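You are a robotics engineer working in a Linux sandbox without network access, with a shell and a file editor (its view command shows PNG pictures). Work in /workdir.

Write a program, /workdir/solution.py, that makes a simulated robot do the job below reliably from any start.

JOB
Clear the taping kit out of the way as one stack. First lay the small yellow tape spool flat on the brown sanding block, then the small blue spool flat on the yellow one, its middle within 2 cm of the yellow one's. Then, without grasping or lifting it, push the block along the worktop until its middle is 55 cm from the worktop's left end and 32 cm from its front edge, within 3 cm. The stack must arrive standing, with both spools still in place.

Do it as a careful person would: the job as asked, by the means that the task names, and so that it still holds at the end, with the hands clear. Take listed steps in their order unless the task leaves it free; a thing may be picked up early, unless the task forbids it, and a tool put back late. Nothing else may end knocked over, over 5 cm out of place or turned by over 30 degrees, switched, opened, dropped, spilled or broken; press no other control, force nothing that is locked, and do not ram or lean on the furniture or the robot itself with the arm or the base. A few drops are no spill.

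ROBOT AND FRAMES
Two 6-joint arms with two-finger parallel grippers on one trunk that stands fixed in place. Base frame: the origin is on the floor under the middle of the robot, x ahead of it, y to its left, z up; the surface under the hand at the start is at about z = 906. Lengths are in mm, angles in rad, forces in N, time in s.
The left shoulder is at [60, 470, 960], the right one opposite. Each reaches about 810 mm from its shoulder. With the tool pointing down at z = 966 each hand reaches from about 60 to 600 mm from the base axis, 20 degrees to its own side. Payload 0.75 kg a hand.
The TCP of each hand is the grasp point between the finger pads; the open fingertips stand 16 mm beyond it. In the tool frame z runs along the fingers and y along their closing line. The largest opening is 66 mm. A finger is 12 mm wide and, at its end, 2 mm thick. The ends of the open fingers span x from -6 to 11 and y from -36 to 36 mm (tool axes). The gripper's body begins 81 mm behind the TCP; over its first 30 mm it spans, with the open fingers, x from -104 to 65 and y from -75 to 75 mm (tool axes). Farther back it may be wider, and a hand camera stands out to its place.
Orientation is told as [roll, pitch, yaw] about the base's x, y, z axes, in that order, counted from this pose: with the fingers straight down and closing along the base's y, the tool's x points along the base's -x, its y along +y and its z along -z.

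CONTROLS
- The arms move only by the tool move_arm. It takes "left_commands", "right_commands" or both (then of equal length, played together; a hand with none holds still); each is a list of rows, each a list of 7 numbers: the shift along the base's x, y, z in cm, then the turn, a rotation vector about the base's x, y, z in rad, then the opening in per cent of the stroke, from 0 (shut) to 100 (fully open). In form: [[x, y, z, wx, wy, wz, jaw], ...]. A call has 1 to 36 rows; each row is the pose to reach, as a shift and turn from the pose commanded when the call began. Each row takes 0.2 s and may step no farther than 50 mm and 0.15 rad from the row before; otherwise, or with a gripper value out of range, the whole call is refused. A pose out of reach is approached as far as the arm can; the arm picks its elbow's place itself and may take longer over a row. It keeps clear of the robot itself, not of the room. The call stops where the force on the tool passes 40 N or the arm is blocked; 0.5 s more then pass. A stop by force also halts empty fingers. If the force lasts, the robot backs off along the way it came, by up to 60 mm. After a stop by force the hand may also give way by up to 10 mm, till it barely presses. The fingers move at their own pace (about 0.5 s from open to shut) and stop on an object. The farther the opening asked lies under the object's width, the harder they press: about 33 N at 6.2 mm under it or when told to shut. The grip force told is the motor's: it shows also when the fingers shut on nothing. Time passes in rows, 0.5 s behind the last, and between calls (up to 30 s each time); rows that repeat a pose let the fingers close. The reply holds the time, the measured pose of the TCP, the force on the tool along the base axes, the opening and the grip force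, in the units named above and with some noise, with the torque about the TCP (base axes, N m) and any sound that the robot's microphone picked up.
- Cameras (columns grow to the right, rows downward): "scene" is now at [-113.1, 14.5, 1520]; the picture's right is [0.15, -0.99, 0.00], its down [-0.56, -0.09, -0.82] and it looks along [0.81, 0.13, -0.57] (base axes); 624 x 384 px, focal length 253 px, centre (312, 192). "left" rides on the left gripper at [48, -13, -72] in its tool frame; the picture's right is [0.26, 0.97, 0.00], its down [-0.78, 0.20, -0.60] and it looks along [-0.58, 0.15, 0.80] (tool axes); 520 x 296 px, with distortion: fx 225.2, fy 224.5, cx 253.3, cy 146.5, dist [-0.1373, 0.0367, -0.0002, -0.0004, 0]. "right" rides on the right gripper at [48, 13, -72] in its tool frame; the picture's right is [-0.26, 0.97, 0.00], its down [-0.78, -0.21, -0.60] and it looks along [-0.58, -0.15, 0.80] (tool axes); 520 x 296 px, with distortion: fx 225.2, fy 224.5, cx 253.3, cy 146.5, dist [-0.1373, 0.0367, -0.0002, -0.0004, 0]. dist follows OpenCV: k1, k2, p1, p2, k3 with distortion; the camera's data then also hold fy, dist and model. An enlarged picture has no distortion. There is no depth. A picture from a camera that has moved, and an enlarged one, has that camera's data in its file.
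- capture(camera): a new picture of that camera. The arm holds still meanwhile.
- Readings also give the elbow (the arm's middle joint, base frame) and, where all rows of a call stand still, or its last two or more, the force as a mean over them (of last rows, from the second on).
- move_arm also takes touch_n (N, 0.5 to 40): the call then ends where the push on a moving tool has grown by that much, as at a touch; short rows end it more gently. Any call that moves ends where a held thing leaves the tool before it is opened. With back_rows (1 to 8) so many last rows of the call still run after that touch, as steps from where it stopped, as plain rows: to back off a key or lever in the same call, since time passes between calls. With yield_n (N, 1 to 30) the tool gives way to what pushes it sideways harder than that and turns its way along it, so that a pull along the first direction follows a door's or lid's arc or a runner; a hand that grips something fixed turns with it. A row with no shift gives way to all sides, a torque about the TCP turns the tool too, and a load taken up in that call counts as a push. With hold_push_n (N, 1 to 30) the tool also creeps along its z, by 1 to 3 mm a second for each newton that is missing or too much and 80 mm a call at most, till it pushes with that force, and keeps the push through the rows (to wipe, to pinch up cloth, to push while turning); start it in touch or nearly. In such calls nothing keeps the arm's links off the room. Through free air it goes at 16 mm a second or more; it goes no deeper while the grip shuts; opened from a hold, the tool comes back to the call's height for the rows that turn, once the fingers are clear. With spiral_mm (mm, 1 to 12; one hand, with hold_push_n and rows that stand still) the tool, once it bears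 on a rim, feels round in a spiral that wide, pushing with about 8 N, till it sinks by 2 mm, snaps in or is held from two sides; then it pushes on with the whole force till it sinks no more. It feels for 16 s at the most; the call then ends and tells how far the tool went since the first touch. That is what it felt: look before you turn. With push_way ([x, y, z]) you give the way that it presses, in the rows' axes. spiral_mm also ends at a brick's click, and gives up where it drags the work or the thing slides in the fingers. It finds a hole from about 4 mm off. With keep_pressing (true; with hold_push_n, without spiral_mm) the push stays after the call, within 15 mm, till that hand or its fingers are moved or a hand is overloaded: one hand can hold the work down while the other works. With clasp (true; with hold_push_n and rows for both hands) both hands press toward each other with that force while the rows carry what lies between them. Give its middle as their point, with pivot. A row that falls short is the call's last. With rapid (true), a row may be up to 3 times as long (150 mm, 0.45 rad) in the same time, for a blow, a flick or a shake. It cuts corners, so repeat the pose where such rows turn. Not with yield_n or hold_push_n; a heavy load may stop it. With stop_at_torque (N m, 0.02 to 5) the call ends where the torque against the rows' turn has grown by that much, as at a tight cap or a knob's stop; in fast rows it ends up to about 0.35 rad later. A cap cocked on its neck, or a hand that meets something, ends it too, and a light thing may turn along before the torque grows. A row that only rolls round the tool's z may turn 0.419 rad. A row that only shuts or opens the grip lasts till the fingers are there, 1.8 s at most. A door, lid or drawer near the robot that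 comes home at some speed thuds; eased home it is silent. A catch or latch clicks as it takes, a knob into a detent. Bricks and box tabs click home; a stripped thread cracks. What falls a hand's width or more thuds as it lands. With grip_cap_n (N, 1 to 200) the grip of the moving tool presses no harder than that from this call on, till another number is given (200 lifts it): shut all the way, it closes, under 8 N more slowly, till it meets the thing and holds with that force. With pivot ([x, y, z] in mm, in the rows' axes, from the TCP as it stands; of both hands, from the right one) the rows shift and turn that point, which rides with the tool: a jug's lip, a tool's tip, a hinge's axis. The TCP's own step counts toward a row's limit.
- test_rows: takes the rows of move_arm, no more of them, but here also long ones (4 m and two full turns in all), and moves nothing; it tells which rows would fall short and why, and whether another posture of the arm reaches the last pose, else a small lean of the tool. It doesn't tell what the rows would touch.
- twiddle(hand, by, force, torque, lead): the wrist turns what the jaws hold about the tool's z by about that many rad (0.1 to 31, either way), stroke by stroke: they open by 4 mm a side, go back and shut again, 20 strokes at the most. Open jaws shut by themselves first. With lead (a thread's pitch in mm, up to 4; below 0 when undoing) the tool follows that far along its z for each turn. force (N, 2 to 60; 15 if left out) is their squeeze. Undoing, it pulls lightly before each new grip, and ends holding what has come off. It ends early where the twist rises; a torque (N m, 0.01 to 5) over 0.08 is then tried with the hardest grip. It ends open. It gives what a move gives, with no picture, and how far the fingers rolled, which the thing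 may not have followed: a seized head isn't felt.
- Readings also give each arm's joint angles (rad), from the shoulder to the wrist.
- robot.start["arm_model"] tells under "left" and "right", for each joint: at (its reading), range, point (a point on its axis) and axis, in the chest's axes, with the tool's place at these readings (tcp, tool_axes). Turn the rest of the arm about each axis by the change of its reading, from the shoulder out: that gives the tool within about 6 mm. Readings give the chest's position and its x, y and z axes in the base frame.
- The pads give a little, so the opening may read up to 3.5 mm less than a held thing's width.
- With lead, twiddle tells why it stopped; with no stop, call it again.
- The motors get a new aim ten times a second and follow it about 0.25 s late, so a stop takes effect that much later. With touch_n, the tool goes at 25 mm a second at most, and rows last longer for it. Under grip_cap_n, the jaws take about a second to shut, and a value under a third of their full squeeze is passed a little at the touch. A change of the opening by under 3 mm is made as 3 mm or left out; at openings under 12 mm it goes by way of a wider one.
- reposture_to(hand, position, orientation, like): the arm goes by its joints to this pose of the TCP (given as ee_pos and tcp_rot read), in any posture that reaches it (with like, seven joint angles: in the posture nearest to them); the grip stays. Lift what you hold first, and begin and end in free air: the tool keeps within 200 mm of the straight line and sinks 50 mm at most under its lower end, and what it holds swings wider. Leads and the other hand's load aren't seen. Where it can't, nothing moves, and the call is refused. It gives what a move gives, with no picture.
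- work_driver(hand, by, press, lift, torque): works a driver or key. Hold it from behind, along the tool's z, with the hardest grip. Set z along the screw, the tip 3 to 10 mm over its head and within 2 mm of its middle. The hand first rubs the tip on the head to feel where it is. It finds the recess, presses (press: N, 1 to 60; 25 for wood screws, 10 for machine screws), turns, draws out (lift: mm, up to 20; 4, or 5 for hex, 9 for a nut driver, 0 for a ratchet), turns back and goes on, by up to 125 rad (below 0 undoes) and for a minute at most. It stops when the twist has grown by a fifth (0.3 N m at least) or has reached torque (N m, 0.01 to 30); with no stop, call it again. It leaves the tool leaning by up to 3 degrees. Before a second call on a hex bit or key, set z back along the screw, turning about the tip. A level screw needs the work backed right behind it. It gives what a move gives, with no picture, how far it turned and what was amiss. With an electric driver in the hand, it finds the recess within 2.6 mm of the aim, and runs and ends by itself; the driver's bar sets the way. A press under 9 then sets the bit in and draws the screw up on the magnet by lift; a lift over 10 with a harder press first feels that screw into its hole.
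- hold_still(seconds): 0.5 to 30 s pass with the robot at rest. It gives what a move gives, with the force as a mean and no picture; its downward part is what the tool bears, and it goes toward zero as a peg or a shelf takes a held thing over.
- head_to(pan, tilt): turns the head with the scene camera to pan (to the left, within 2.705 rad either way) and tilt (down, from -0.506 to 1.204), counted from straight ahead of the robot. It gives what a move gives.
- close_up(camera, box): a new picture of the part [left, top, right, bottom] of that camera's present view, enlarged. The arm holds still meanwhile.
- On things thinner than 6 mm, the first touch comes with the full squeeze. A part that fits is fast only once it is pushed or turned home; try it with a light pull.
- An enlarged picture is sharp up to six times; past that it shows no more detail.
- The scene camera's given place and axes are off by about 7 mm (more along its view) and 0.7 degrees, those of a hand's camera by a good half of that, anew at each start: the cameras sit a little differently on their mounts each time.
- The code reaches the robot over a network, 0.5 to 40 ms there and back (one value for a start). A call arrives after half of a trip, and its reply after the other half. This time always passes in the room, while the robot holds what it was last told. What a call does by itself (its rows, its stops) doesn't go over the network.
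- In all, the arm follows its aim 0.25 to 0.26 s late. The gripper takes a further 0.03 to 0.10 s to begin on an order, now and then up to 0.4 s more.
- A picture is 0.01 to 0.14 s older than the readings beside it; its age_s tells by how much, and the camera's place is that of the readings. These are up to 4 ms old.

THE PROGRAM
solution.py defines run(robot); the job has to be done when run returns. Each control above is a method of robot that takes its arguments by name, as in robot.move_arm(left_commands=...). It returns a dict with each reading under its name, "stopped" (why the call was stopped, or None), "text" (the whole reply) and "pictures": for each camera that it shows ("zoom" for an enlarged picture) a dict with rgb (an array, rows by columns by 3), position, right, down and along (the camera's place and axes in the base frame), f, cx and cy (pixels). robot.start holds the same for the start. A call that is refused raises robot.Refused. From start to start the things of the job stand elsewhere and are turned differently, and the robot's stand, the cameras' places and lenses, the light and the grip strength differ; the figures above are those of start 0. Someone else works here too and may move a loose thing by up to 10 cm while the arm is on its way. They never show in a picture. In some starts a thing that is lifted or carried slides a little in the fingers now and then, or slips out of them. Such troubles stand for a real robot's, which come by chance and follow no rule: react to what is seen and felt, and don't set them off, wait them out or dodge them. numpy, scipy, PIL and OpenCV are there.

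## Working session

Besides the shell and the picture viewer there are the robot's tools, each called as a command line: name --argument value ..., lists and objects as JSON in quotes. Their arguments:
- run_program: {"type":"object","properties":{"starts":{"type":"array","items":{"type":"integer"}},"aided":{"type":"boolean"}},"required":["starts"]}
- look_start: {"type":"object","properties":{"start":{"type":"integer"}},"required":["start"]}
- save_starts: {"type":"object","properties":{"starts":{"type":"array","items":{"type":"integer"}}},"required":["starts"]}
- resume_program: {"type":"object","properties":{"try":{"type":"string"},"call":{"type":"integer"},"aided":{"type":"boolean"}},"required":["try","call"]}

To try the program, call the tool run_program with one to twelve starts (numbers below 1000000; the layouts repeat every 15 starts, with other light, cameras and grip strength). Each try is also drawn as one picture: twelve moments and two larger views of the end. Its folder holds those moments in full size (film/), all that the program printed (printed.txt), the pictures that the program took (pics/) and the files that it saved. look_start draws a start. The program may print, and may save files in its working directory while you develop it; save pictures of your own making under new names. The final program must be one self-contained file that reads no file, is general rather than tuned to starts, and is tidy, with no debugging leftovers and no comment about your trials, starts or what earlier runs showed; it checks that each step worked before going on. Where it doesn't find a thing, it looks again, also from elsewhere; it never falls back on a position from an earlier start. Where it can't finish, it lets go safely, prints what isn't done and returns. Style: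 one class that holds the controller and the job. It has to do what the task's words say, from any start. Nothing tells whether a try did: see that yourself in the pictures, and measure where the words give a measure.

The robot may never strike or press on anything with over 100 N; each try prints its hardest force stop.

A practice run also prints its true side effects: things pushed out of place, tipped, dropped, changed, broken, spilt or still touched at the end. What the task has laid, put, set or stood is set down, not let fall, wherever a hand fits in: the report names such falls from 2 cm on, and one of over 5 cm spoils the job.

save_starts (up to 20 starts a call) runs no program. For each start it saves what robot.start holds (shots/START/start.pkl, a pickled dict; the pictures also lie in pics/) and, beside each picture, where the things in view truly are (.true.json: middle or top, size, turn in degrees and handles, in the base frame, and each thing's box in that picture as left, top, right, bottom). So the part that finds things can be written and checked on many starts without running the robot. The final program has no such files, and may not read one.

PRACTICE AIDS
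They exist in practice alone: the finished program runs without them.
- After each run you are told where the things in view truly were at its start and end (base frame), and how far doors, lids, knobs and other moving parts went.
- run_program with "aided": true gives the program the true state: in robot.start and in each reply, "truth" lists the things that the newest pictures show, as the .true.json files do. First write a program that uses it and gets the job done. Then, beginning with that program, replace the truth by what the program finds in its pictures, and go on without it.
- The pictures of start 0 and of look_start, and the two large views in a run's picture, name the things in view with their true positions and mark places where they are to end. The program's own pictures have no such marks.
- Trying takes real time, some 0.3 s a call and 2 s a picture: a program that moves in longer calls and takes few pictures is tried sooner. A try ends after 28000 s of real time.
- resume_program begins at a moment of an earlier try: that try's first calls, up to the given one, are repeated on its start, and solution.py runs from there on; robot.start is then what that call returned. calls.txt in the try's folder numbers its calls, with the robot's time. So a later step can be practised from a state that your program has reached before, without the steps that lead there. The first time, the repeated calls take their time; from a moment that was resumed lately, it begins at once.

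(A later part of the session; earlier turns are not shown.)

```bash
cd /workdir && sed -n 720,990p dev/main.py
```

```text
        grid = grid[usable]
        return [thing("worktop", point) for point in grid[np.argsort(apart(grid, near))]]

    # ------------------------------------------------------------ the spools

    def take(self, arm, spool, rot):
        """Come down round the spool in steps, looking before each, and grip it."""
        seen = thing(spool.kind, spool.pos + arm.shift, spool.rot)
        level = rot[2, 2] ** -1 * -1
        steps = ((LOOK_BACK, 42, 0.1, None), (48 * level, 14, 0.03, 5.0), (23 * level, 8, 0.02, 2.5), (0, 6, 0.02, 3.5))
        for back, span, tilt_doubt, allowed in steps:
            for _ in range(4):
                self.move(arm, self.grip_point(seen, rot) - back * rot[:, 2], rot,
                          within=allowed and 0.6 * allowed, speed=50 if allowed else 100)
                seen = self.sight(arm, self.hand_view(arm), seen, span, (span, tilt_doubt, 0.001))
                miss = (self.pose(arm)[0] - self.grip_point(seen, rot)) @ rot + back * UP
                if allowed is None or np.linalg.norm(miss[:2] if back else miss) < allowed:
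                    break
            else:
                raise RuntimeError(f"the fingers do not line up with the {spool.kind} spool")
        arm.shift = seen.pos - spool.pos
        point, rot = self.pose(arm)
        self.set_jaw(arm, SHUT)
        arm.held = thing(spool.kind, (seen.pos - point) @ rot * (1, 0, 1), rot.T @ seen.rot)
        if not 42 < self.reading[f"{arm.name}_opening"] < 58:
            self.let_go(arm)
            raise RuntimeError(f"the fingers missed the {spool.kind} spool")

    def hover_point(self, arm, rot, over, gap):
        """The grip point at which the lowest part of load and fingers is gap above that point."""
        normal = rot @ arm.held.rot[:, 2]
        middle = rot @ arm.held.pos - SPOOL_H / 2 * normal
        lowest = min(middle[2] - SPOOL_H / 2 * abs(normal[2]) - SPOOL_R * np.linalg.norm(normal[:2]),
                     (rot @ (TIP_NEAR - GRIP))[2], (rot @ (TIP_FAR - GRIP))[2])
        return over - middle * (1, 1, 0) + (gap - lowest) * UP

    def carry(self, arm, over, rot):
        """Lift the held spool just clear of all that lies on the way and take it over that point."""
        point, axes = self.pose(arm)
        start, end = point - arm.shift, over - arm.shift
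        tops = self.obstacles(arm.held.kind)
        way = np.linspace(start, end, 30)
        passed = tops[apart(tops[:, None], way).min(axis=1) < 62, 2]
        height = max(passed.max(initial=TOP + BLOCK[2] - 3), end[2] - CARRY_CLEARANCE) + arm.shift[2]
        lifted = self.hover_point(arm, axes, height * UP, CARRY_CLEARANCE)
        self.move(arm, np.array([*point[:2], max(point[2], lifted[2])]), axes, within=4, speed=50)
        self.check_load(arm)
        self.move(arm, self.hover_point(arm, rot, np.array([*over[:2], height]), CARRY_CLEARANCE), rot,
                  within=5, speed=80)

    def levelled(self, arm, rot, over):
        """The tool pitched, as far as the arm allows, so that the held spool is level."""
        normal = rot @ arm.held.rot[:, 2]
        yaw, pitch = bearing(-rot[:, 0]), np.arccos(-rot[2, 2])
        wanted = np.clip(pitch + np.arctan2(normal @ heading(yaw), normal[2]), -0.2, PITCHES[-1] + 0.06)
        for share in (1.0, 0.75, 0.5, 0.25):
            option = tool_rot(yaw, pitch + share * (wanted - pitch))
            if self.reaches(arm, over + 10 * UP, option):
                return option
        return rot

    def lay_on(self, arm, base, rot):
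        """Lay the held spool on the middle of base, which is watched until the fingers open."""
        seen = thing(base.kind, base.pos + arm.shift, base.rot)
        short = LOOK_BACK * heading(bearing(-rot[:, 0]))
        self.carry(arm, seen.pos - short + 5 * UP, rot)
        view, spool = self.check_load(arm)
        seen = self.sight(arm, view, seen, 36, (25, 0.03, 0.1), [spool])
        arm.shift = seen.pos - base.pos
        rot = self.levelled(arm, rot, seen.pos)
        self.move(arm, self.hover_point(arm, rot, seen.pos - short, CARRY_CLEARANCE), rot, within=3, speed=50)
        for _ in range(4):
            self.move(arm, self.hover_point(arm, rot, seen.pos, CARRY_CLEARANCE - 2), rot, within=2, speed=60)
            view, spool = self.check_load(arm)
            seen = self.sight(arm, view, seen, 10, (3, 0.005, 0.03), [spool])
            rot = self.levelled(arm, rot, seen.pos)
            if apart(spool.pos, seen.pos) < 4:
                break
        for _ in range(3):
            self.move(arm, self.hover_point(arm, rot, seen.pos, -2), rot, speed=20)
            view, spool = self.check_load(arm)
            seen = self.sight(arm, view, seen, 6, (1.5, 0.003, 0.02), [spool])
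            if self.pose(arm)[0][2] < self.hover_point(arm, rot, seen.pos, 1.5)[2]:
                break
        self.let_go(arm)

    def lay_down(self, arm, place, rot):
        """Lay the held spool on a bare place of the worktop."""
        point = place.pos + arm.shift
        self.carry(arm, point, rot)
        self.check_load(arm)
        rot = self.levelled(arm, rot, point)
        self.move(arm, self.hover_point(arm, rot, point, 12), rot, within=2, speed=50)
        self.move(arm, self.hover_point(arm, rot, point, -3), rot, speed=20)
        self.let_go(arm)

    def let_go(self, arm):
        self.set_jaw(arm, OPEN)
        arm.held = None
        point, rot = self.pose(arm)
        self.move(arm, point + 25 * unit(UP - rot[:, 2]), rot, speed=35)
        self.rise(arm)

    def put_aside(self, arm):
        """Free the hand of a spool that cannot go where it was meant to."""
        point, rot = self.pose(arm)
        if self.reading[f"{arm.name}_opening"] < 25:
            self.move(arm, point + 40 * unit(UP - rot[:, 2]), rot, speed=50)
            arm.held = None
            return
        kind, pitch = arm.held.kind, np.arccos(-rot[2, 2])
        tops = self.obstacles(kind)
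        for place in self.free_places(kind, point, block_room=200):
            cost, yaw = self.best_yaw(arm, thing(kind, place.pos + SPOOL_H * UP), pitch, tops, True)
            if cost < 2:
                return self.lay_down(arm, place, tool_rot(yaw, pitch))
        raise RuntimeError(f"there is no free place for the {kind} spool")

    def shift_spool(self, spool, base=None):
        """Move a spool to a bare place; with base, to one from which it can be laid on that."""
        plans = []
        near = spool.pos if base is None else (spool.pos + base.pos) / 2
        for place in self.free_places(spool.kind, near)[:40]:
            plan = self.plan_carry(spool, place)
            plan.place = place
            plan.cost += apart(place.pos, spool.pos) / 400
            if base is not None and np.isfinite(plan.cost):
                plan.cost += self.plan_carry(thing(spool.kind, place.pos + SPOOL_H * UP), base).cost
            plans.append(plan)
        plan = min(plans, key=lambda plan: plan.cost, default=None)
        if plan is None or np.isinf(plan.cost):
            raise RuntimeError(f"the {spool.kind} spool is out of reach")
        self.take(plan.arm, spool, plan.take)
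        self.lay_down(plan.arm, plan.place, plan.lay)

    def stack(self, spool, base):
        plan = self.plan_carry(spool, base)
        if np.isinf(plan.cost) or tilt_of(spool) > 0.25:
            self.shift_spool(spool, base)
        else:
            self.take(plan.arm, spool, plan.take)
            self.lay_on(plan.arm, base, plan.lay)

    # ------------------------------------------------------------ the push

    def plan_stroke(self, block, goal, first_yaw, arms):
        """The next stroke of one fingertip on a side of the block, or None.

        It is aimed through the block's middle, and beside that as far as the block is to turn.
        """
        way = (goal - block.pos) * (1, 1, 0)
        faces = [(sign * block.rot[:, i], BLOCK[i] / 2, BLOCK[1 - i] / 2) for i in (0, 1) for sign in (1, -1)]
        for inward, depth, width in sorted(faces, key=lambda face: -(face[0] @ way) * face[2] ** 0.5):
            normal = bearing(inward)
            slant = wrap(bearing(way) - normal)
            if abs(slant) > 1.35:
                continue
            most = min(0.6, np.arctan2(width - 15, depth))
            ahead = heading(normal + np.clip(slant, -most, most))
            length = min(STROKE, way @ ahead)
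            turned = wrap(bearing(block.rot[:, 0]) - first_yaw, np.pi)
            wanted = np.clip(np.clip(0, turned + slant - 0.6 * most, turned + slant + 0.6 * most), -0.3, 0.3)
            bend = np.clip((wanted - turned) / 55, -0.005, 0.005)
            beside = np.cross(UP, inward)
            offset = -(depth * (ahead @ beside) + bend * FRICTION_RADIUS ** 2) / (ahead @ inward)
            lever = -depth * inward + np.clip(offset, 9 - width, width - 9) * beside
            contact = block.pos + lever + (PUSH_HEIGHT - BLOCK[2]) * UP
            travel = length * (ahead + bend * np.cross(UP, lever))
            for arm in arms:
                toward = wrap(bearing(contact - arm.points[1]) - normal)
                for pitch in (PUSH_PITCH, PUSH_PITCH + 0.1):
                    rot = tool_rot(normal + np.copysign(0.26, toward), pitch)
                    nose = rot @ (TIP_FAR + (0, np.copysign(2.7, rot[:, 1] @ inward), 0) - GRIP)
                    if all(self.reaches(arm, p - nose, rot) for p in (contact, contact + travel)):
                        return SimpleNamespace(arm=arm, rot=rot, inward=inward, start=contact - nose, travel=travel)
        return None

    def push(self):
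        """Push the block toward its goal with the shut fingers, looking again after each stroke."""
        block = self.things["block"]
        first_yaw = self.worktop_yaw + np.pi / 2 * round((bearing(block.rot[:, 0]) - self.worktop_yaw) / (np.pi / 2))
        arms = sorted(self.arms, key=lambda arm: apart(self.goal, arm.points[1]))
        stroke = self.plan_stroke(block, self.goal, first_yaw, arms)
        if stroke is None:
            raise RuntimeError("no hand reaches a side of the block to push it from")
        arm, first_rot = stroke.arm, stroke.rot
        load = [(self.things[kind].pos - block.pos) @ block.rot for kind in ("yellow", "blue")]
        seen = thing("block", block.pos + arm.shift, block.rot)
        stand = stroke.start + arm.shift
        for number in range(14):
            arm.jaw = OPEN
            self.move(arm, stand - 80 * stroke.rot[:, 2] + 12 * UP, stroke.rot)
            view = self.hand_view(arm)
            spools = [thing("spool", seen.pos + seen.rot @ offset) for offset in load]
            if number == 0:
                seen = self.sight(arm, view, seen, 40, (30, 0.08, 0.1), spools, square=True)
                arm.shift = seen.pos - block.pos
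            else:
                seen = self.sight(arm, view, seen, 24, (15, 0.01, 0.2), spools)
            goal = self.goal + arm.shift
            stroke = self.plan_stroke(seen, goal, first_yaw, [arm])
            if apart(seen.pos, goal) < 7 or stroke is None or np.linalg.norm(turn_vector(stroke.rot @ first_rot.T)) > 0.9:
                break
            arm.jaw = SHUT
            run_up = stroke.start - PUSH_RUN_UP * unit(stroke.travel)
            self.move(arm, run_up - 25 * stroke.rot[:, 2], stroke.rot, speed=60)
            self.move(arm, run_up, stroke.rot, within=2, speed=40)
            self.move(arm, stroke.start + stroke.travel, stroke.rot, speed=25)
            stand = stroke.start + stroke.travel
            seen.pos = seen.pos + stroke.travel
            self.move(arm, stand - 12 * stroke.inward - 30 * stroke.rot[:, 2], stroke.rot, speed=50)
        self.rise(arm)

    # ------------------------------------------------------------ the job

    def lies_on(self, kind, below, within):
        spool, base = self.things[kind], self.things[below]
        offset = np.abs((spool.pos - base.pos) @ base.rot)
        sideways = np.hypot(offset[0] / 2, offset[1]) if below == "block" else np.hypot(*offset[:2])
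        return tilt_of(spool) < 0.12 and abs(spool.pos[2] - base.pos[2] - SPOOL_H) < 3 and sideways < within

    def step(self):
        """Look, and do the first part of the job that is missing.  True when none is."""
        self.look()
        yellow, blue, block = (self.things[kind] for kind in ("yellow", "blue", "block"))
        stacked = self.lies_on("blue", "yellow", 12)
        if not self.lies_on("yellow", "block", 16 if stacked else 9):
            self.missing = "the yellow spool is not on the block"
            in_the_way = apart(blue.pos, block.pos) < 75 or apart(blue.pos, yellow.pos) < 50
            if in_the_way and blue.pos[2] > TOP + 1.3 * SPOOL_H:
                self.shift_spool(blue)
            else:
                self.stack(yellow, block)
        elif not stacked:
            self.missing = "the blue spool is not on the yellow one"
            self.stack(blue, yellow)
        elif apart(block.pos, self.goal) > 14:
            self.missing = f"the block is {apart(block.pos, self.goal):.0f} mm from its place"
            self.push()
        else:
            return True
        return False

    def run(self):
        self.missing = "nothing is stacked"
        for _ in range(16):
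            try:
                for arm in self.arms:
                    if arm.held:
                        self.put_aside(arm)
                if self.goal is None:
                    self.survey()
                if self.step():
                    front, left = self.from_edges(self.things["block"].pos)
                    print(f"Done: the stack stands {left:.0f} mm from the left end and {front:.0f} mm from the front edge.")
                    return
            except (RuntimeError, self.robot.Refused) as trouble:
                print(f"Trouble: {trouble}")
        print(f"Not done: {self.missing}.")


def run(robot):
    TapingKitJob(robot).run()
```

```bash
cd /workdir && cat dev/main.py dev/tail.py > solution.py && python -c "import ast;ast.parse(open('solution.py').read())"
```

```text
(no output)
```

run_program --starts '[2]' --aided true

```text
start 2: the program ran to its end; ended at 260 s after 236 calls; force stops 0; side effects: none; picture: runs/006_start2/film.png
truly, at the start (base frame, mm): thread seal tape spool middle [383.0, 19.0, 913.0], turned -144.0 degrees; sanding block middle [450.0, 150.0, 921.0], turned -90.0 degrees; thread seal tape spool middle [406.0, 365.0, 913.0], turned -14.0 degrees; microfibre cloth middle [488.0, -261.0, 922.0], its own corners [[532.0, -189.0, 909.0], [570.0, -284.0, 913.0], [506.0, -381.0, 922.0], [478.0, -215.0, 931.0]], 43% lying open; far left unit top drawer middle [516.0, 391.0, 759.0], slid to 0.0 (shut 0.0, open 420.0)
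truly, at the end (base frame, mm): thread seal tape spool middle [449.0, 148.0, 943.0], turned -123.0 degrees; sanding block middle [450.0, 150.0, 921.0], turned -90.0 degrees; thread seal tape spool middle [382.0, 344.0, 913.0], turned -116.0 degrees; far left unit top drawer middle [516.0, 391.0, 759.0], slid to 0.0 (shut 0.0, open 420.0); microfibre cloth middle [488.0, -261.0, 922.0], its own corners [[532.0, -189.0, 909.0], [570.0, -284.0, 913.0], [506.0, -381.0, 922.0], [478.0, -215.0, 931.0]], 43% lying open
truly, parts that move: far left unit top drawer slides from 0 (shut) to 420 (open) mm: 0 at the start, 0 to 0 on the way, 0 at the end; inner left unit top drawer slides from 0 (shut) to 420 (open) mm: 0 at the start, 0 to 0 on the way, 0 at the end; far left unit second drawer slides from 0 (shut) to 420 (open) mm: 0 at the start, 0 to 0 on the way, 0 at the end
the blue thing where it was
> look call 215 t 239.8
     glide 216 left to [ 230.  470. 1120.] len 215 err [19.5 -0.  19.4] rot 0.6 F 12 open 66.0
   locate blue pic218 span 36: [389.2 359.9 919.6] d [ 11.4   6.4 -11.4] tilt [0.5 0.2] yaw 27.8 q 1.00
   locate yellow pic219 span 36: [458.2 162.9 949.6] d [-17.6  -4.5  18.6] tilt [ 0.9 -0.1] yaw 115.8 q 1.00
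   locate block pic220 span 22: [456.4 164.5 935.9] d [8.3 1.  4.9] tilt [0.1 0.1] yaw 90.1 q 1.00
   things {'blue': [388.4, 359.4, 920.5], 'yellow': [457.2, 162.7, 950.5], 'block': [456.4, 164.5, 936.0]} to go [148.8   8.1]
> take call 220 t 243.0 left blue yaw -19 pitch 0.15
     glide 221 left to [ 365.4  347.3 1020.7] len 206 err [15.  -3.5 17.6] rot 0.4 F 14 open 66.0
   locate blue pic222 span 42: None
Trouble: the hand does not see the blue thing where it was
> look call 222 t 246.6
     glide 223 left to [ 230.  470. 1120.] len 213 err [19.1 -0.  19.5] rot 0.3 F 13 open 66.0
   locate blue pic225 span 36: [389.  359.9 919.8] d [ 11.3   6.3 -11.2] tilt [0.6 0.1] yaw 27.8 q 1.00
   locate yellow pic226 span 36: [458.2 162.9 949.5] d [-17.6  -4.5  18.5] tilt [ 0.9 -0.1] yaw 115.8 q 1.00
   locate block pic227 span 22: [456.5 164.6 935.8] d [8.5 1.1 4.8] tilt [0.1 0.1] yaw 90.1 q 1.00
   things {'blue': [388.4, 359.5, 920.5], 'yellow': [457.2, 162.7, 950.5], 'block': [456.4, 164.5, 936.0]} to go [148.8   8.1]
> take call 227 t 249.9 left blue yaw -19 pitch 0.15
     glide 228 left to [ 365.4  347.4 1020.7] len 207 err [15.7 -2.8 19. ] rot 0.4 F 15 open 66.0
   locate blue pic229 span 42: None
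Trouble: the hand does not see the blue thing where it was
> look call 229 t 253.5
     glide 230 left to [ 230.  470. 1120.] len 212 err [17.8 -0.3 18. ] rot 0.7 F 14 open 66.0
   locate blue pic232 span 36: [389.1 359.9 919.6] d [ 11.4   6.4 -11.4] tilt [0.6 0.2] yaw 27.8 q 1.00
   locate yellow pic233 span 36: [457.9 162.8 949.8] d [-17.8  -4.5  18.8] tilt [ 0.9 -0.1] yaw 115.8 q 1.00
   locate block pic234 span 22: [456.7 164.6 935.7] d [8.6 1.1 4.7] tilt [0.1 0. ] yaw 90.1 q 1.00
   things {'blue': [388.4, 359.5, 920.5], 'yellow': [457.2, 162.7, 950.5], 'block': [456.4, 164.5, 936.0]} to go [148.8   8.1]
> take call 234 t 256.7 left blue yaw -19 pitch 0.15
     glide 235 left to [ 365.4  347.4 1020.7] len 206 err [16.9 -3.4 18.6] rot 0.6 F 15 open 66.0
   locate blue pic236 span 42: None
Trouble: the hand does not see the blue thing where it was
Not done: the blue spool is not on the yellow one.
cpu 14 s
```

```bash
cd /workdir && head -150 runs/006_start2/printed.txt | cut -c1-220; ls runs/006_start2/pics | head -50
```

```text
> survey call 0 t 0.0
      truth 1 [('thread', [383.0, 19.0, 913.0], 0, ''), ('sandin', [450.0, 150.0, 921.0], 0, -90.0), ('thread', [406.0, 365.0, 913.0], 0, '')]
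     glide 1 left to [ 230.  470. 1120.] len 148 err [-0.6 -0.3 -0.3] rot 0.2 F 11 open 66.0
     glide 2 right to [ 230. -470. 1120.] len 73 err [-0.4 -0.4 -0.7] rot 0.5 F 13 open 66.0
   locate block pic5 span 22: [457.6 162.4 931.1] d [14.7  3.   0.1] tilt [0.1 0. ] yaw 90.2 q 1.00
   locate block pic8 span 22: [455.  164.1 930.3] d [14.4  2.2 -0.7] tilt [0.2 0.1] yaw 90.2 q 1.00
   goal [605.2 172.7 906. ] yaw 0.29
> look call 8 t 7.2
   locate blue pic10 span 36: [413.2 380.9 919.8] d [ 12.5   7.1 -11.2] tilt [0.6 0.1] yaw 25.8 q 1.00
   locate yellow pic11 span 36: [394.   32.1 917.4] d [ 13.1  -0.3 -13.6] tilt [ 0.5 -0.1] yaw 102.3 q 0.99
   locate block pic12 span 22: [456.9 164.3 935.9] d [9.2 1.4 4.9] tilt [0.1 0.1] yaw 90.2 q 1.00
   things {'blue': [412.6, 380.5, 920.5], 'yellow': [391.3, 32.2, 920.5], 'block': [456.8, 164.2, 936.0]} to go [148.4   8.4]
> take call 12 t 7.2 left yellow yaw -53 pitch 0.15
     glide 13 left to [ 381.8   44.7 1019. ] len 463 err [ 1.4 -0.1 -1.6] rot 0.7 F 28 open 66.0
   locate fingers pic14 span 15: [ 4.4 -3.7 -5.6] d [ 4.4 -3.7 -5.6] tilt [ 0. -0.] yaw -0.0 q 1.00
   locate yellow pic14 span 42: [379.5   9.1 922.2] d [-11.7 -23.1   1.7] tilt [1.2 1.4] yaw 102.3 q 0.93
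     glide 15 left to [377.1  17.1 964.1] len 60 err [-0.6  0.7 -2. ] rot 0.3 F 5 open 66.0
   locate yellow pic16 span 14: [379.4  13.2 922.2] d [-2.1  1.8  0.8] tilt [-0.4  0.6] yaw 102.3 q 0.97
     glide 17 left to [377.   16.4 939.8] len 22 err [-0.2 -0.7 -0.1] rot 0.3 F 12 open 66.0
   locate yellow pic18 span 8: [378.9  13.6 921.9] d [-0.2  0.  -0.2] tilt [-0.3  0.2] yaw 102.3 q 0.99
     glide 19 left to [378.7  13.7 916.6] len 23 err [-1.4  0.9  2. ] rot 0.2 F 8 open 66.0
     glide 20 left to [378.7  13.7 916.6] len 3 err [ 1.8 -0.8 -0.4] rot 0.2 F 16 open 66.0
   locate yellow pic21 span 6: [378.8  13.8 922.6] d [0.1 0.1 0.7] tilt [0.1 0.2] yaw 102.3 q 0.98
      truth 22 [('thread', [383.0, 19.0, 914.0], 0, ''), ('sandin', [450.0, 150.0, 921.0], 0, -90.0), ('thread', [406.0, 365.0, 913.0], 0, '')]
> lay_on call 22 t 22.5 left block yaw -38 pitch 0.15
      truth 23 [('thread', [383.0, 20.0, 955.0], 1, ''), ('sandin', [450.0, 150.0, 921.0], 0, -90.0), ('thread', [406.0, 365.0, 913.0], 0, '')]
     glide 23 left to [380.5  12.2 959.4] len 43 err [-0.1  1.1 -1.3] rot 0.4 F 10 open 53.0
   locate yellow pic24 span 8: [378.5  14.8 964.1] d [-0.3  0.6 -0.6] tilt [-0.1 -0.5] yaw 102.4 q 0.98
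      truth 25 [('thread', [364.0, 215.0, 958.0], 0, ''), ('sandin', [450.0, 150.0, 921.0], 0, -90.0), ('thread', [406.0, 365.0, 913.0], 0, '')]
     glide 25 left to [363.  208.3 959.9] len 196 err [0.4 0.4 1.1] rot 0.3 F 17 open 53.0
   locate yellow pic26 span 8: [360.7 210.1 966.8] d [ 0. -0. -0.] tilt [-0.5 -0.2] yaw 117.6 q 0.98
   locate block pic26 span 36: [448.6 148.4 937.2] d [ 4.3  2.6 -0.9] tilt [-0.2 -0.1] yaw 91.8 q 1.00
      truth 27 [('thread', [367.0, 216.0, 956.0], 0, ''), ('sandin', [450.0, 150.0, 921.0], 0, -90.0), ('thread', [406.0, 365.0, 913.0], 0, '')]
     glide 27 left to [367.1 210.9 958.8] len 5 err [-1.  -0.6 -0.3] rot 0.5 F 14 open 53.0
      truth 28 [('thread', [452.0, 153.0, 954.0], 1, ''), ('sandin', [450.0, 150.0, 921.0], 0, -90.0), ('thread', [406.0, 365.0, 913.0], 0, '')]
     glide 28 left to [450.3 146.8 956.8] len 105 err [1.  0.9 0.3] rot 0.3 F 21 open 53.0
   locate yellow pic29 span 8: [448.8 149.2 962.6] d [-0.   0.1 -0.3] tilt [ 0.6 -0.5] yaw 117.5 q 0.95
   locate block pic29 span 10: [446.8 145.5 936.8] d [-1.7 -2.8 -0.2] tilt [ 0.  -0.1] yaw 91.4 q 0.97
      truth 30 [('thread', [448.0, 149.0, 952.0], 0, ''), ('sandin', [450.0, 150.0, 921.0], 0, -90.0), ('thread', [406.0, 365.0, 913.0], 0, '')]
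     glide 30 left to [448.7 143.9 957. ] len 5 err [-1.2 -0.3 -1.1] rot 0.2 F 23 open 53.0
   locate yellow pic31 span 8: [445.1 145.  961.2] d [ 0.  -0.  -0.1] tilt [-0.1 -0. ] yaw 117.4 q 0.96
   locate block pic31 span 10: [446.4 145.6 937. ] d [-0.5  0.1  0.2] tilt [-0.  -0.1] yaw 91.5 q 0.97
      truth 32 [('thread', [449.0, 149.0, 943.0], 0, ''), ('sandin', [450.0, 150.0, 921.0], 0, -90.0), ('thread', [406.0, 365.0, 913.0], 0, '')]
     glide 32 left to [448.2 143.9 944.2] len 12 err [ 0.7 -1.2  2.1] rot 0.4 F 14 open 52.8
   locate yellow pic33 span 8: [446.6 144.4 952. ] d [0.  0.  0.2] tilt [0.1 0.1] yaw 117.8 q 0.94
   locate block pic33 span 6: [446.7 145.7 936.7] d [ 0.3  0.2 -0.3] tilt [-0. -0.] yaw 91.6 q 0.97
> let_go call 33 t 35.0 left
     glide 35 left to [447.3 144.2 969.3] len 25 err [-0.2  0.1  0.4] rot 0.1 F 9 open 65.8
     glide 36 left to [ 443.9  146.7 1002. ] len 32 err [ 0.5 -0.1 -0.5] rot 0.1 F 9 open 65.8
> look call 36 t 39.2
     glide 37 left to [ 230.  470. 1120.] len 406 err [ 0.1 -0.1  4.1] rot 0.8 F 9 open 65.8
   locate blue pic39 span 36: [413.2 380.8 919.9] d [ 12.4   7.1 -11.1] tilt [0.5 0.1] yaw 25.8 q 1.00
   locate yellow pic40 span 36: [457.4 163.4 949.8] d [-18.4  -3.8  18.8] tilt [ 0.9 -0.1] yaw 115.8 q 1.00
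   locate block pic41 span 22: [456.3 164.6 936.1] d [9.1 1.1 5.1] tilt [0.1 0. ] yaw 90.2 q 1.00
   things {'blue': [412.6, 380.5, 920.5], 'yellow': [456.7, 163.2, 950.5], 'block': [456.3, 164.6, 936.0]} to go [148.9   8.1]
> take call 41 t 44.3 left blue yaw -14 pitch 0.15
     glide 42 left to [ 389.1  368.4 1020. ] len 215 err [-0.2  0.8 -2.4] rot 0.9 F 13 open 65.8
   locate blue pic43 span 42: [405.6 362.1 921.4] d [ 1.3 -2.5 -0. ] tilt [1.5 0.2] yaw 25.8 q 0.95
     glide 44 left to [401.1 364.2 964.6] len 55 err [ 0.  -0.3  0. ] rot 0.4 F 7 open 65.8
   locate blue pic45 span 14: [406.6 362.8 921. ] d [-1.5  0.3 -0.9] tilt [-0.7  0. ] yaw 25.8 q 0.98
     glide 46 left to [402.8 363.7 938.7] len 26 err [-0.2  1.   0.5] rot 0.4 F 8 open 65.8
   locate blue pic47 span 8: [405.7 362.9 921.6] d [-0.4  0.1  0.7] tilt [-0.4 -0.1] yaw 25.8 q 0.98
     glide 48 left to [405.6 362.9 916.3] len 23 err [-0.6  0.3 -0. ] rot 0.4 F 7 open 65.8
   locate blue pic49 span 6: [405.2 362.9 922.1] d [-0.4  0.   0.4] tilt [-0.2  0. ] yaw 25.8 q 0.98
> lay_on call 50 t 54.8 left yellow yaw -38 pitch 0.15
      truth 51 [('thread', [449.0, 149.0, 943.0], 0, ''), ('sandin', [450.0, 150.0, 921.0], 0, -90.0), ('thread', [407.0, 364.0, 966.0], 0, '')]
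     glide 51 left to [405.4 363.1 965.9] len 51 err [ 0.2 -1.7  1.2] rot 0.2 F 9 open 53.0
   locate blue pic52 span 8: [406.  361.3 974.2] d [ 0.7 -0.   1.4] tilt [-0.3 -0. ] yaw 25.7 q 0.97
      truth 53 [('thread', [449.0, 149.0, 943.0], 0, ''), ('sandin', [450.0, 150.0, 921.0], 0, -90.0), ('thread', [367.0, 215.0, 963.0], 0, '')]
     glide 53 left to [365.5 210.3 964.5] len 156 err [-1.6  1.2  0.2] rot 0.4 F 14 open 53.0
   locate blue pic54 span 8: [364.2 211.  972. ] d [-0.1  0.   0.1] tilt [-0.   0.5] yaw 2.8 q 0.99
   locate yellow pic54 span 36: [449.  145.8 952.3] d [-0.4  0.1  0.2] tilt [-0.1 -0.1] yaw 115.8 q 0.93
      truth 55 [('thread', [449.0, 149.0, 943.0], 0, ''), ('sandin', [450.0, 150.0, 921.0], 0, -90.0), ('thread', [370.0, 215.0, 970.0], 0, '')]
     glide 55 left to [365.1 210.4 972.5] len 8 err [ 1.4  0.7 -0.8] rot 0.1 F 15 open 53.0
      truth 56 [('thread', [449.0, 149.0, 943.0], 0, ''), ('sandin', [450.0, 150.0, 921.0], 0, -90.0), ('thread', [453.0, 151.0, 969.0], 1, '')]
     glide 56 left to [448.2 146.2 970.5] len 104 err [1.6 0.9 0.3] rot 0.4 F 20 open 53.0
   locate blue pic57 span 8: [449.9 146.2 978. ] d [ 0. -0.  0.] tilt [ 0.6 -0.6] yaw 2.7 q 0.99
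   locate yellow pic57 span 10: [445.9 144.3 951.7] d [-3.  -1.5 -0.5] tilt [-0.  0.] yaw 115.8 q 0.82
      truth 58 [('thread', [449.0, 149.0, 943.0], 0, ''), ('sandin', [450.0, 150.0, 921.0], 0, -90.0), ('thread', [448.0, 147.0, 967.0], 0, '')]
     glide 58 left to [445.2 144.7 969.9] len 5 err [-0.6 -0.7 -1.5] rot 0.3 F 22 open 53.0
   locate blue pic59 span 8: [444.8 143.1 975.8] d [-0.  0.  0.] tilt [-0.1 -0.4] yaw 2.6 q 0.98
   locate yellow pic59 span 10: [445.7 144.4 951.4] d [-0.2  0.2 -0.3] tilt [-0.  0.] yaw 115.8 q 0.83
      truth 60 [('thread', [449.0, 149.0, 944.0], 0, ''), ('sandin', [450.0, 150.0, 921.0], 0, -90.0), ('thread', [448.0, 147.0, 959.0], 0, '')]
     glide 60 left to [445.  144.8 956.6] len 12 err [ 0.1 -1.2  3.5] rot 0.9 F 19 open 53.0
   locate blue pic61 span 8: [445.2 143.1 967.4] d [ 0.3 -0.1 -0.1] tilt [0.3 0.2] yaw 2.7 q 0.96
   locate yellow pic61 span 6: None
Trouble: the hand does not see the yellow thing where it was
> put_aside call 61 t 66.8 left
> lay_down call 61 t 66.8 left worktop yaw -53 pitch 0.17
      truth 62 [('thread', [449.0, 149.0, 943.0], 0, ''), ('sandin', [450.0, 150.0, 921.0], 0, -90.0), ('thread', [448.0, 147.0, 970.0], 0, '')]
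     glide 62 left to [445.  143.7 972.7] len 13 err [ 0.1 -0.2 -1.2] rot 0.2 F 9 open 53.0
   locate blue pic63 span 8: [445.5 142.9 978.7] d [-0.1  0.   0.1] tilt [ 0.5 -0.1] yaw 2.6 q 0.99
      truth 64 [('thread', [449.0, 149.0, 943.0], 0, ''), ('sandin', [450.0, 150.0, 921.0], 0, -90.0), ('thread', [383.0, 345.0, 971.0], 2, '')]
     glide 64 left to [381.6 343.1 972.5] len 210 err [0.3 0.8 0.3] rot 0.4 F 15 open 53.0
   locate blue pic65 span 8: [381.7 343.  979.8] d [-0.   0.  -0.1] tilt [ 0.2 -0.1] yaw -12.2 q 1.00
      truth 66 [('thread', [449.0, 149.0, 943.0], 0, ''), ('sandin', [450.0, 150.0, 921.0], 0, -90.0), ('thread', [380.0, 344.0, 924.0], 2, '')]
     glide 66 left to [381.6 343.1 927. ] len 46 err [-2.1  0.  -1.9] rot 0.6 F 8 open 53.0
      truth 67 [('thread', [449.0, 149.0, 943.0], 0, ''), ('sandin', [450.0, 150.0, 921.0], 0, -90.0), ('thread', [383.0, 344.0, 925.0], 1, '')]
     glide 67 left to [381.6 343.1 927. ] len 3 err [ 0.5 -0.4 -0.2] rot 0.3 F 12 open 53.0
      truth 68 [('thread', [449.0, 149.0, 943.0], 0, ''), ('sandin', [450.0, 150.0, 921.0], 0, -90.0), ('thread', [383.0, 344.0, 914.0], 1, '')]
     glide 68 left to [381.6 343.1 912. ] len 15 err [ 1.3 -0.4  3. ] rot 0.7 F 14 open 53.0
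> let_go call 68 t 76.8 left
      truth 69 [('thread', [449.0, 149.0, 943.0], 0, ''), ('sandin', [450.0, 150.0, 921.0], 0, -90.0), ('thread', [383.0, 344.0, 913.0], 0, '')]
     glide 70 left to [379.4 342.5 940.1] len 25 err [ 2.   2.8 -1.8] rot 0.4 F 10 open 66.0
     glide 71 left to [ 376.   352.1 1002.7] len 65 err [-0.9  0.6  0.3] rot 0.0 F 9 open 66.0
> look call 71 t 81.3
     glide 72 left to [ 230.  470. 1120.] len 220 err [ 0.5 -3.1  2.4] rot 0.5 F 9 open 66.0
   locate blue pic74 span 36: [390.8 359.7 919.3] d [ 12.9   6.4 -11.7] tilt [0.5 0.1] yaw 25.8 q 1.00
   locate yellow pic75 span 36: [457.9 163.5 949.4] d [-17.8  -3.9  18.4] tilt [ 0.9 -0.2] yaw 115.8 q 1.00
   locate block pic76 span 22: [456.7 164.7 935.6] d [9.3 1.2 4.6] tilt [0.1 0.1] yaw 90.1 q 1.00
   things {'blue': [389.7, 359.1, 920.5], 'yellow': [456.8, 163.2, 950.5], 'block': [456.3, 164.6, 936.0]} to go [148.9   8.1]
> take call 76 t 85.1 left blue yaw -19 pitch 0.15
     glide 77 left to [ 367.1  346.6 1020.7] len 208 err [ 1.1  1.1 -2.1] rot 0.7 F 10 open 66.0
   locate blue pic78 span 42: [382.5 340.8 921.5] d [ 0.5 -0.9 -0.7] tilt [1.2 0.3] yaw 25.8 q 0.96
     glide 79 left to [377.7 343.6 964.5] len 55 err [-1.2  1.  -0.8] rot 0.0 F 7 open 66.0
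   locate blue pic80 span 14: [383.3 341.4 921.6] d [-1.3  0.1 -0.2] tilt [-0.6 -0.1] yaw 25.8 q 0.98
     glide 81 left to [379.5 342.4 939.3] len 25 err [-0.3 -0.2  0.2] rot 0.3 F 6 open 66.0
   locate blue pic82 span 8: [382.5 341.2 921.7] d [-0.3 -0.1  0.1] tilt [-0.3 -0.1] yaw 25.8 q 0.98
     glide 83 left to [382.4 341.2 916.4] len 23 err [-1.   0.7 -0. ] rot 0.2 F 6 open 66.0
   locate blue pic84 span 6: [382.1 341.7 921.4] d [-0.3  0.5 -0.3] tilt [-0.3 -0.3] yaw 25.8 q 0.99
      truth 85 [('thread', [449.0, 149.0, 943.0], 0, ''), ('sandin', [450.0, 150.0, 921.0], 0, -90.0), ('thread', [384.0, 344.0, 914.0], 0, '')]
> lay_on call 85 t 95.8 left yellow yaw -38 pitch 0.15
      truth 86 [('thread', [449.0, 149.0, 943.0], 0, ''), ('sandin', [450.0, 150.0, 921.0], 0, -90.0), ('thread', [384.0, 343.0, 965.0], 0, '')]
     glide 86 left to [381.9 341.5 965.9] len 51 err [ 0.2 -1.1  1.1] rot 0.2 F 9 open 52.5
   locate blue pic87 span 8: [383.1 340.2 973.6] d [ 0.6 -0.1  1.6] tilt [-0.4 -0. ] yaw 25.6 q 0.97
      truth 88 [('thread', [449.0, 149.0, 943.0], 0, ''), ('sandin', [450.0, 150.0, 921.0], 0, -90.0), ('thread', [370.0, 217.0, 962.0], 1, '')]
     glide 88 left to [364.9 210.9 964.5] len 131 err [ 1.4  2.4 -0.7] rot 0.3 F 14 open 52.5
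   locate blue pic89 span 8: [367.1 212.2 970.4] d [-0.   0.   0.1] tilt [-0.8  0. ] yaw 6.9 q 0.99
   locate yellow pic89 span 36: [448.5 146.1 952.4] d [-0.7  0.2  1. ] tilt [0.1 0. ] yaw 115.8 q 0.88
      truth 90 [('thread', [449.0, 149.0, 943.0], 0, ''), ('sandin', [450.0, 150.0, 921.0], 0, -90.0), ('thread', [368.0, 213.0, 971.0], 0, '')]
     glide 90 left to [364.3 211.1 973.4] len 10 err [-0.2 -2.  -0.8] rot 0.4 F 12 open 52.5
      truth 91 [('thread', [449.0, 149.0, 943.0], 0, ''), ('sandin', [450.0, 150.0, 921.0], 0, -90.0), ('thread', [451.0, 151.0, 971.0], 0, '')]
     glide 91 left to [447.3 146.9 971.4] len 104 err [0.4 0.7 1.2] rot 0.2 F 20 open 52.5
   locate blue pic92 span 8: [448.5 146.8 979.3] d [0. 0. 0.] tilt [ 0.3 -0.2] yaw 6.8 q 0.98
   locate yellow pic92 span 10: [446.  144.5 951.8] d [-2.5 -1.6 -0.7] tilt [-0.  0.] yaw 115.8 q 0.85
      truth 93 [('thread', [449.0, 149.0, 943.0], 0, ''), ('sandin', [450.0, 150.0, 921.0], 0, -90.0), ('thread', [448.0, 148.0, 958.0], 0, '')]
     glide 93 left to [444.9 145.2 957.6] len 15 err [ 0.3 -0.4  2.3] rot 0.1 F 21 open 52.5
   locate blue pic94 span 8: [446.  144.3 966.9] d [0.  0.1 0.2] tilt [-0.   0.2] yaw 6.8 q 0.97
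   locate yellow pic94 span 6: None
Trouble: the hand does not see the yellow thing where it was
> put_aside call 94 t 106.8 left
> lay_down call 94 t 106.8 left worktop yaw -53 pitch 0.15
      truth 95 [('thread', [449.0, 149.0, 943.0], 0, ''), ('sandin', [450.0, 150.0, 921.0], 0, -90.0), ('thread', [448.0, 148.0, 969.0], 0, '')]
     glide 95 left to [445.1 144.9 973.3] len 13 err [-1.   0.1 -3.1] rot 0.4 F 8 open 52.5
   locate blue pic96 span 8: [444.5 144.2 977.4] d [-0.1  0.1  0.3] tilt [ 0.6 -0.2] yaw 6.8 q 0.97
      truth 97 [('thread', [449.0, 149.0, 943.0], 0, ''), ('sandin', [450.0, 150.0, 921.0], 0, -90.0), ('thread', [381.0, 344.0, 972.0], 2, '')]
     glide 97 left to [380.9 343.7 973.1] len 209 err [-0.5 -0.6  0.5] rot 0.6 F 14 open 52.5
      truth 98 [('thread', [449.0, 149.0, 943.0], 0, ''), ('sandin', [450.0, 150.0, 921.0], 0, -90.0), ('thread', [381.0, 345.0, 972.0], 2, '')]
   locate blue pic98 span 8: [380.4 342.3 980.4] d [ 0.  -0.  -0.1] tilt [0.3 0.8] yaw -8.1 q 0.99
      truth 99 [('thread', [449.0, 149.0, 943.0], 0, ''), ('sandin', [450.0, 150.0, 921.0], 0, -90.0), ('thread', [382.0, 345.0, 927.0], 2, '')]
000_left.json
000_left.png
000_right.json
000_right.png
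000_scene.json
000_scene.png
005_scene.json
005_scene.png
006_zoom.json
006_zoom.png
008_scene.json
008_scene.png
009_zoom.json
009_zoom.png
010_scene.json
010_scene.png
011_zoom.json
011_zoom.png
012_zoom.json
012_zoom.png
013_zoom.json
013_zoom.png
016_left.json
016_left.png
018_left.json
018_left.png
020_left.json
020_left.png
024_left.json
024_left.png
027_left.json
027_left.png
030_left.json
030_left.png
033_left.json
033_left.png
036_left.json
036_left.png
038_left.json
038_left.png
045_scene.json
045_scene.png
046_zoom.json
046_zoom.png
047_zoom.json
047_zoom.png
048_zoom.json
048_zoom.png
050_left.json
050_left.png
```

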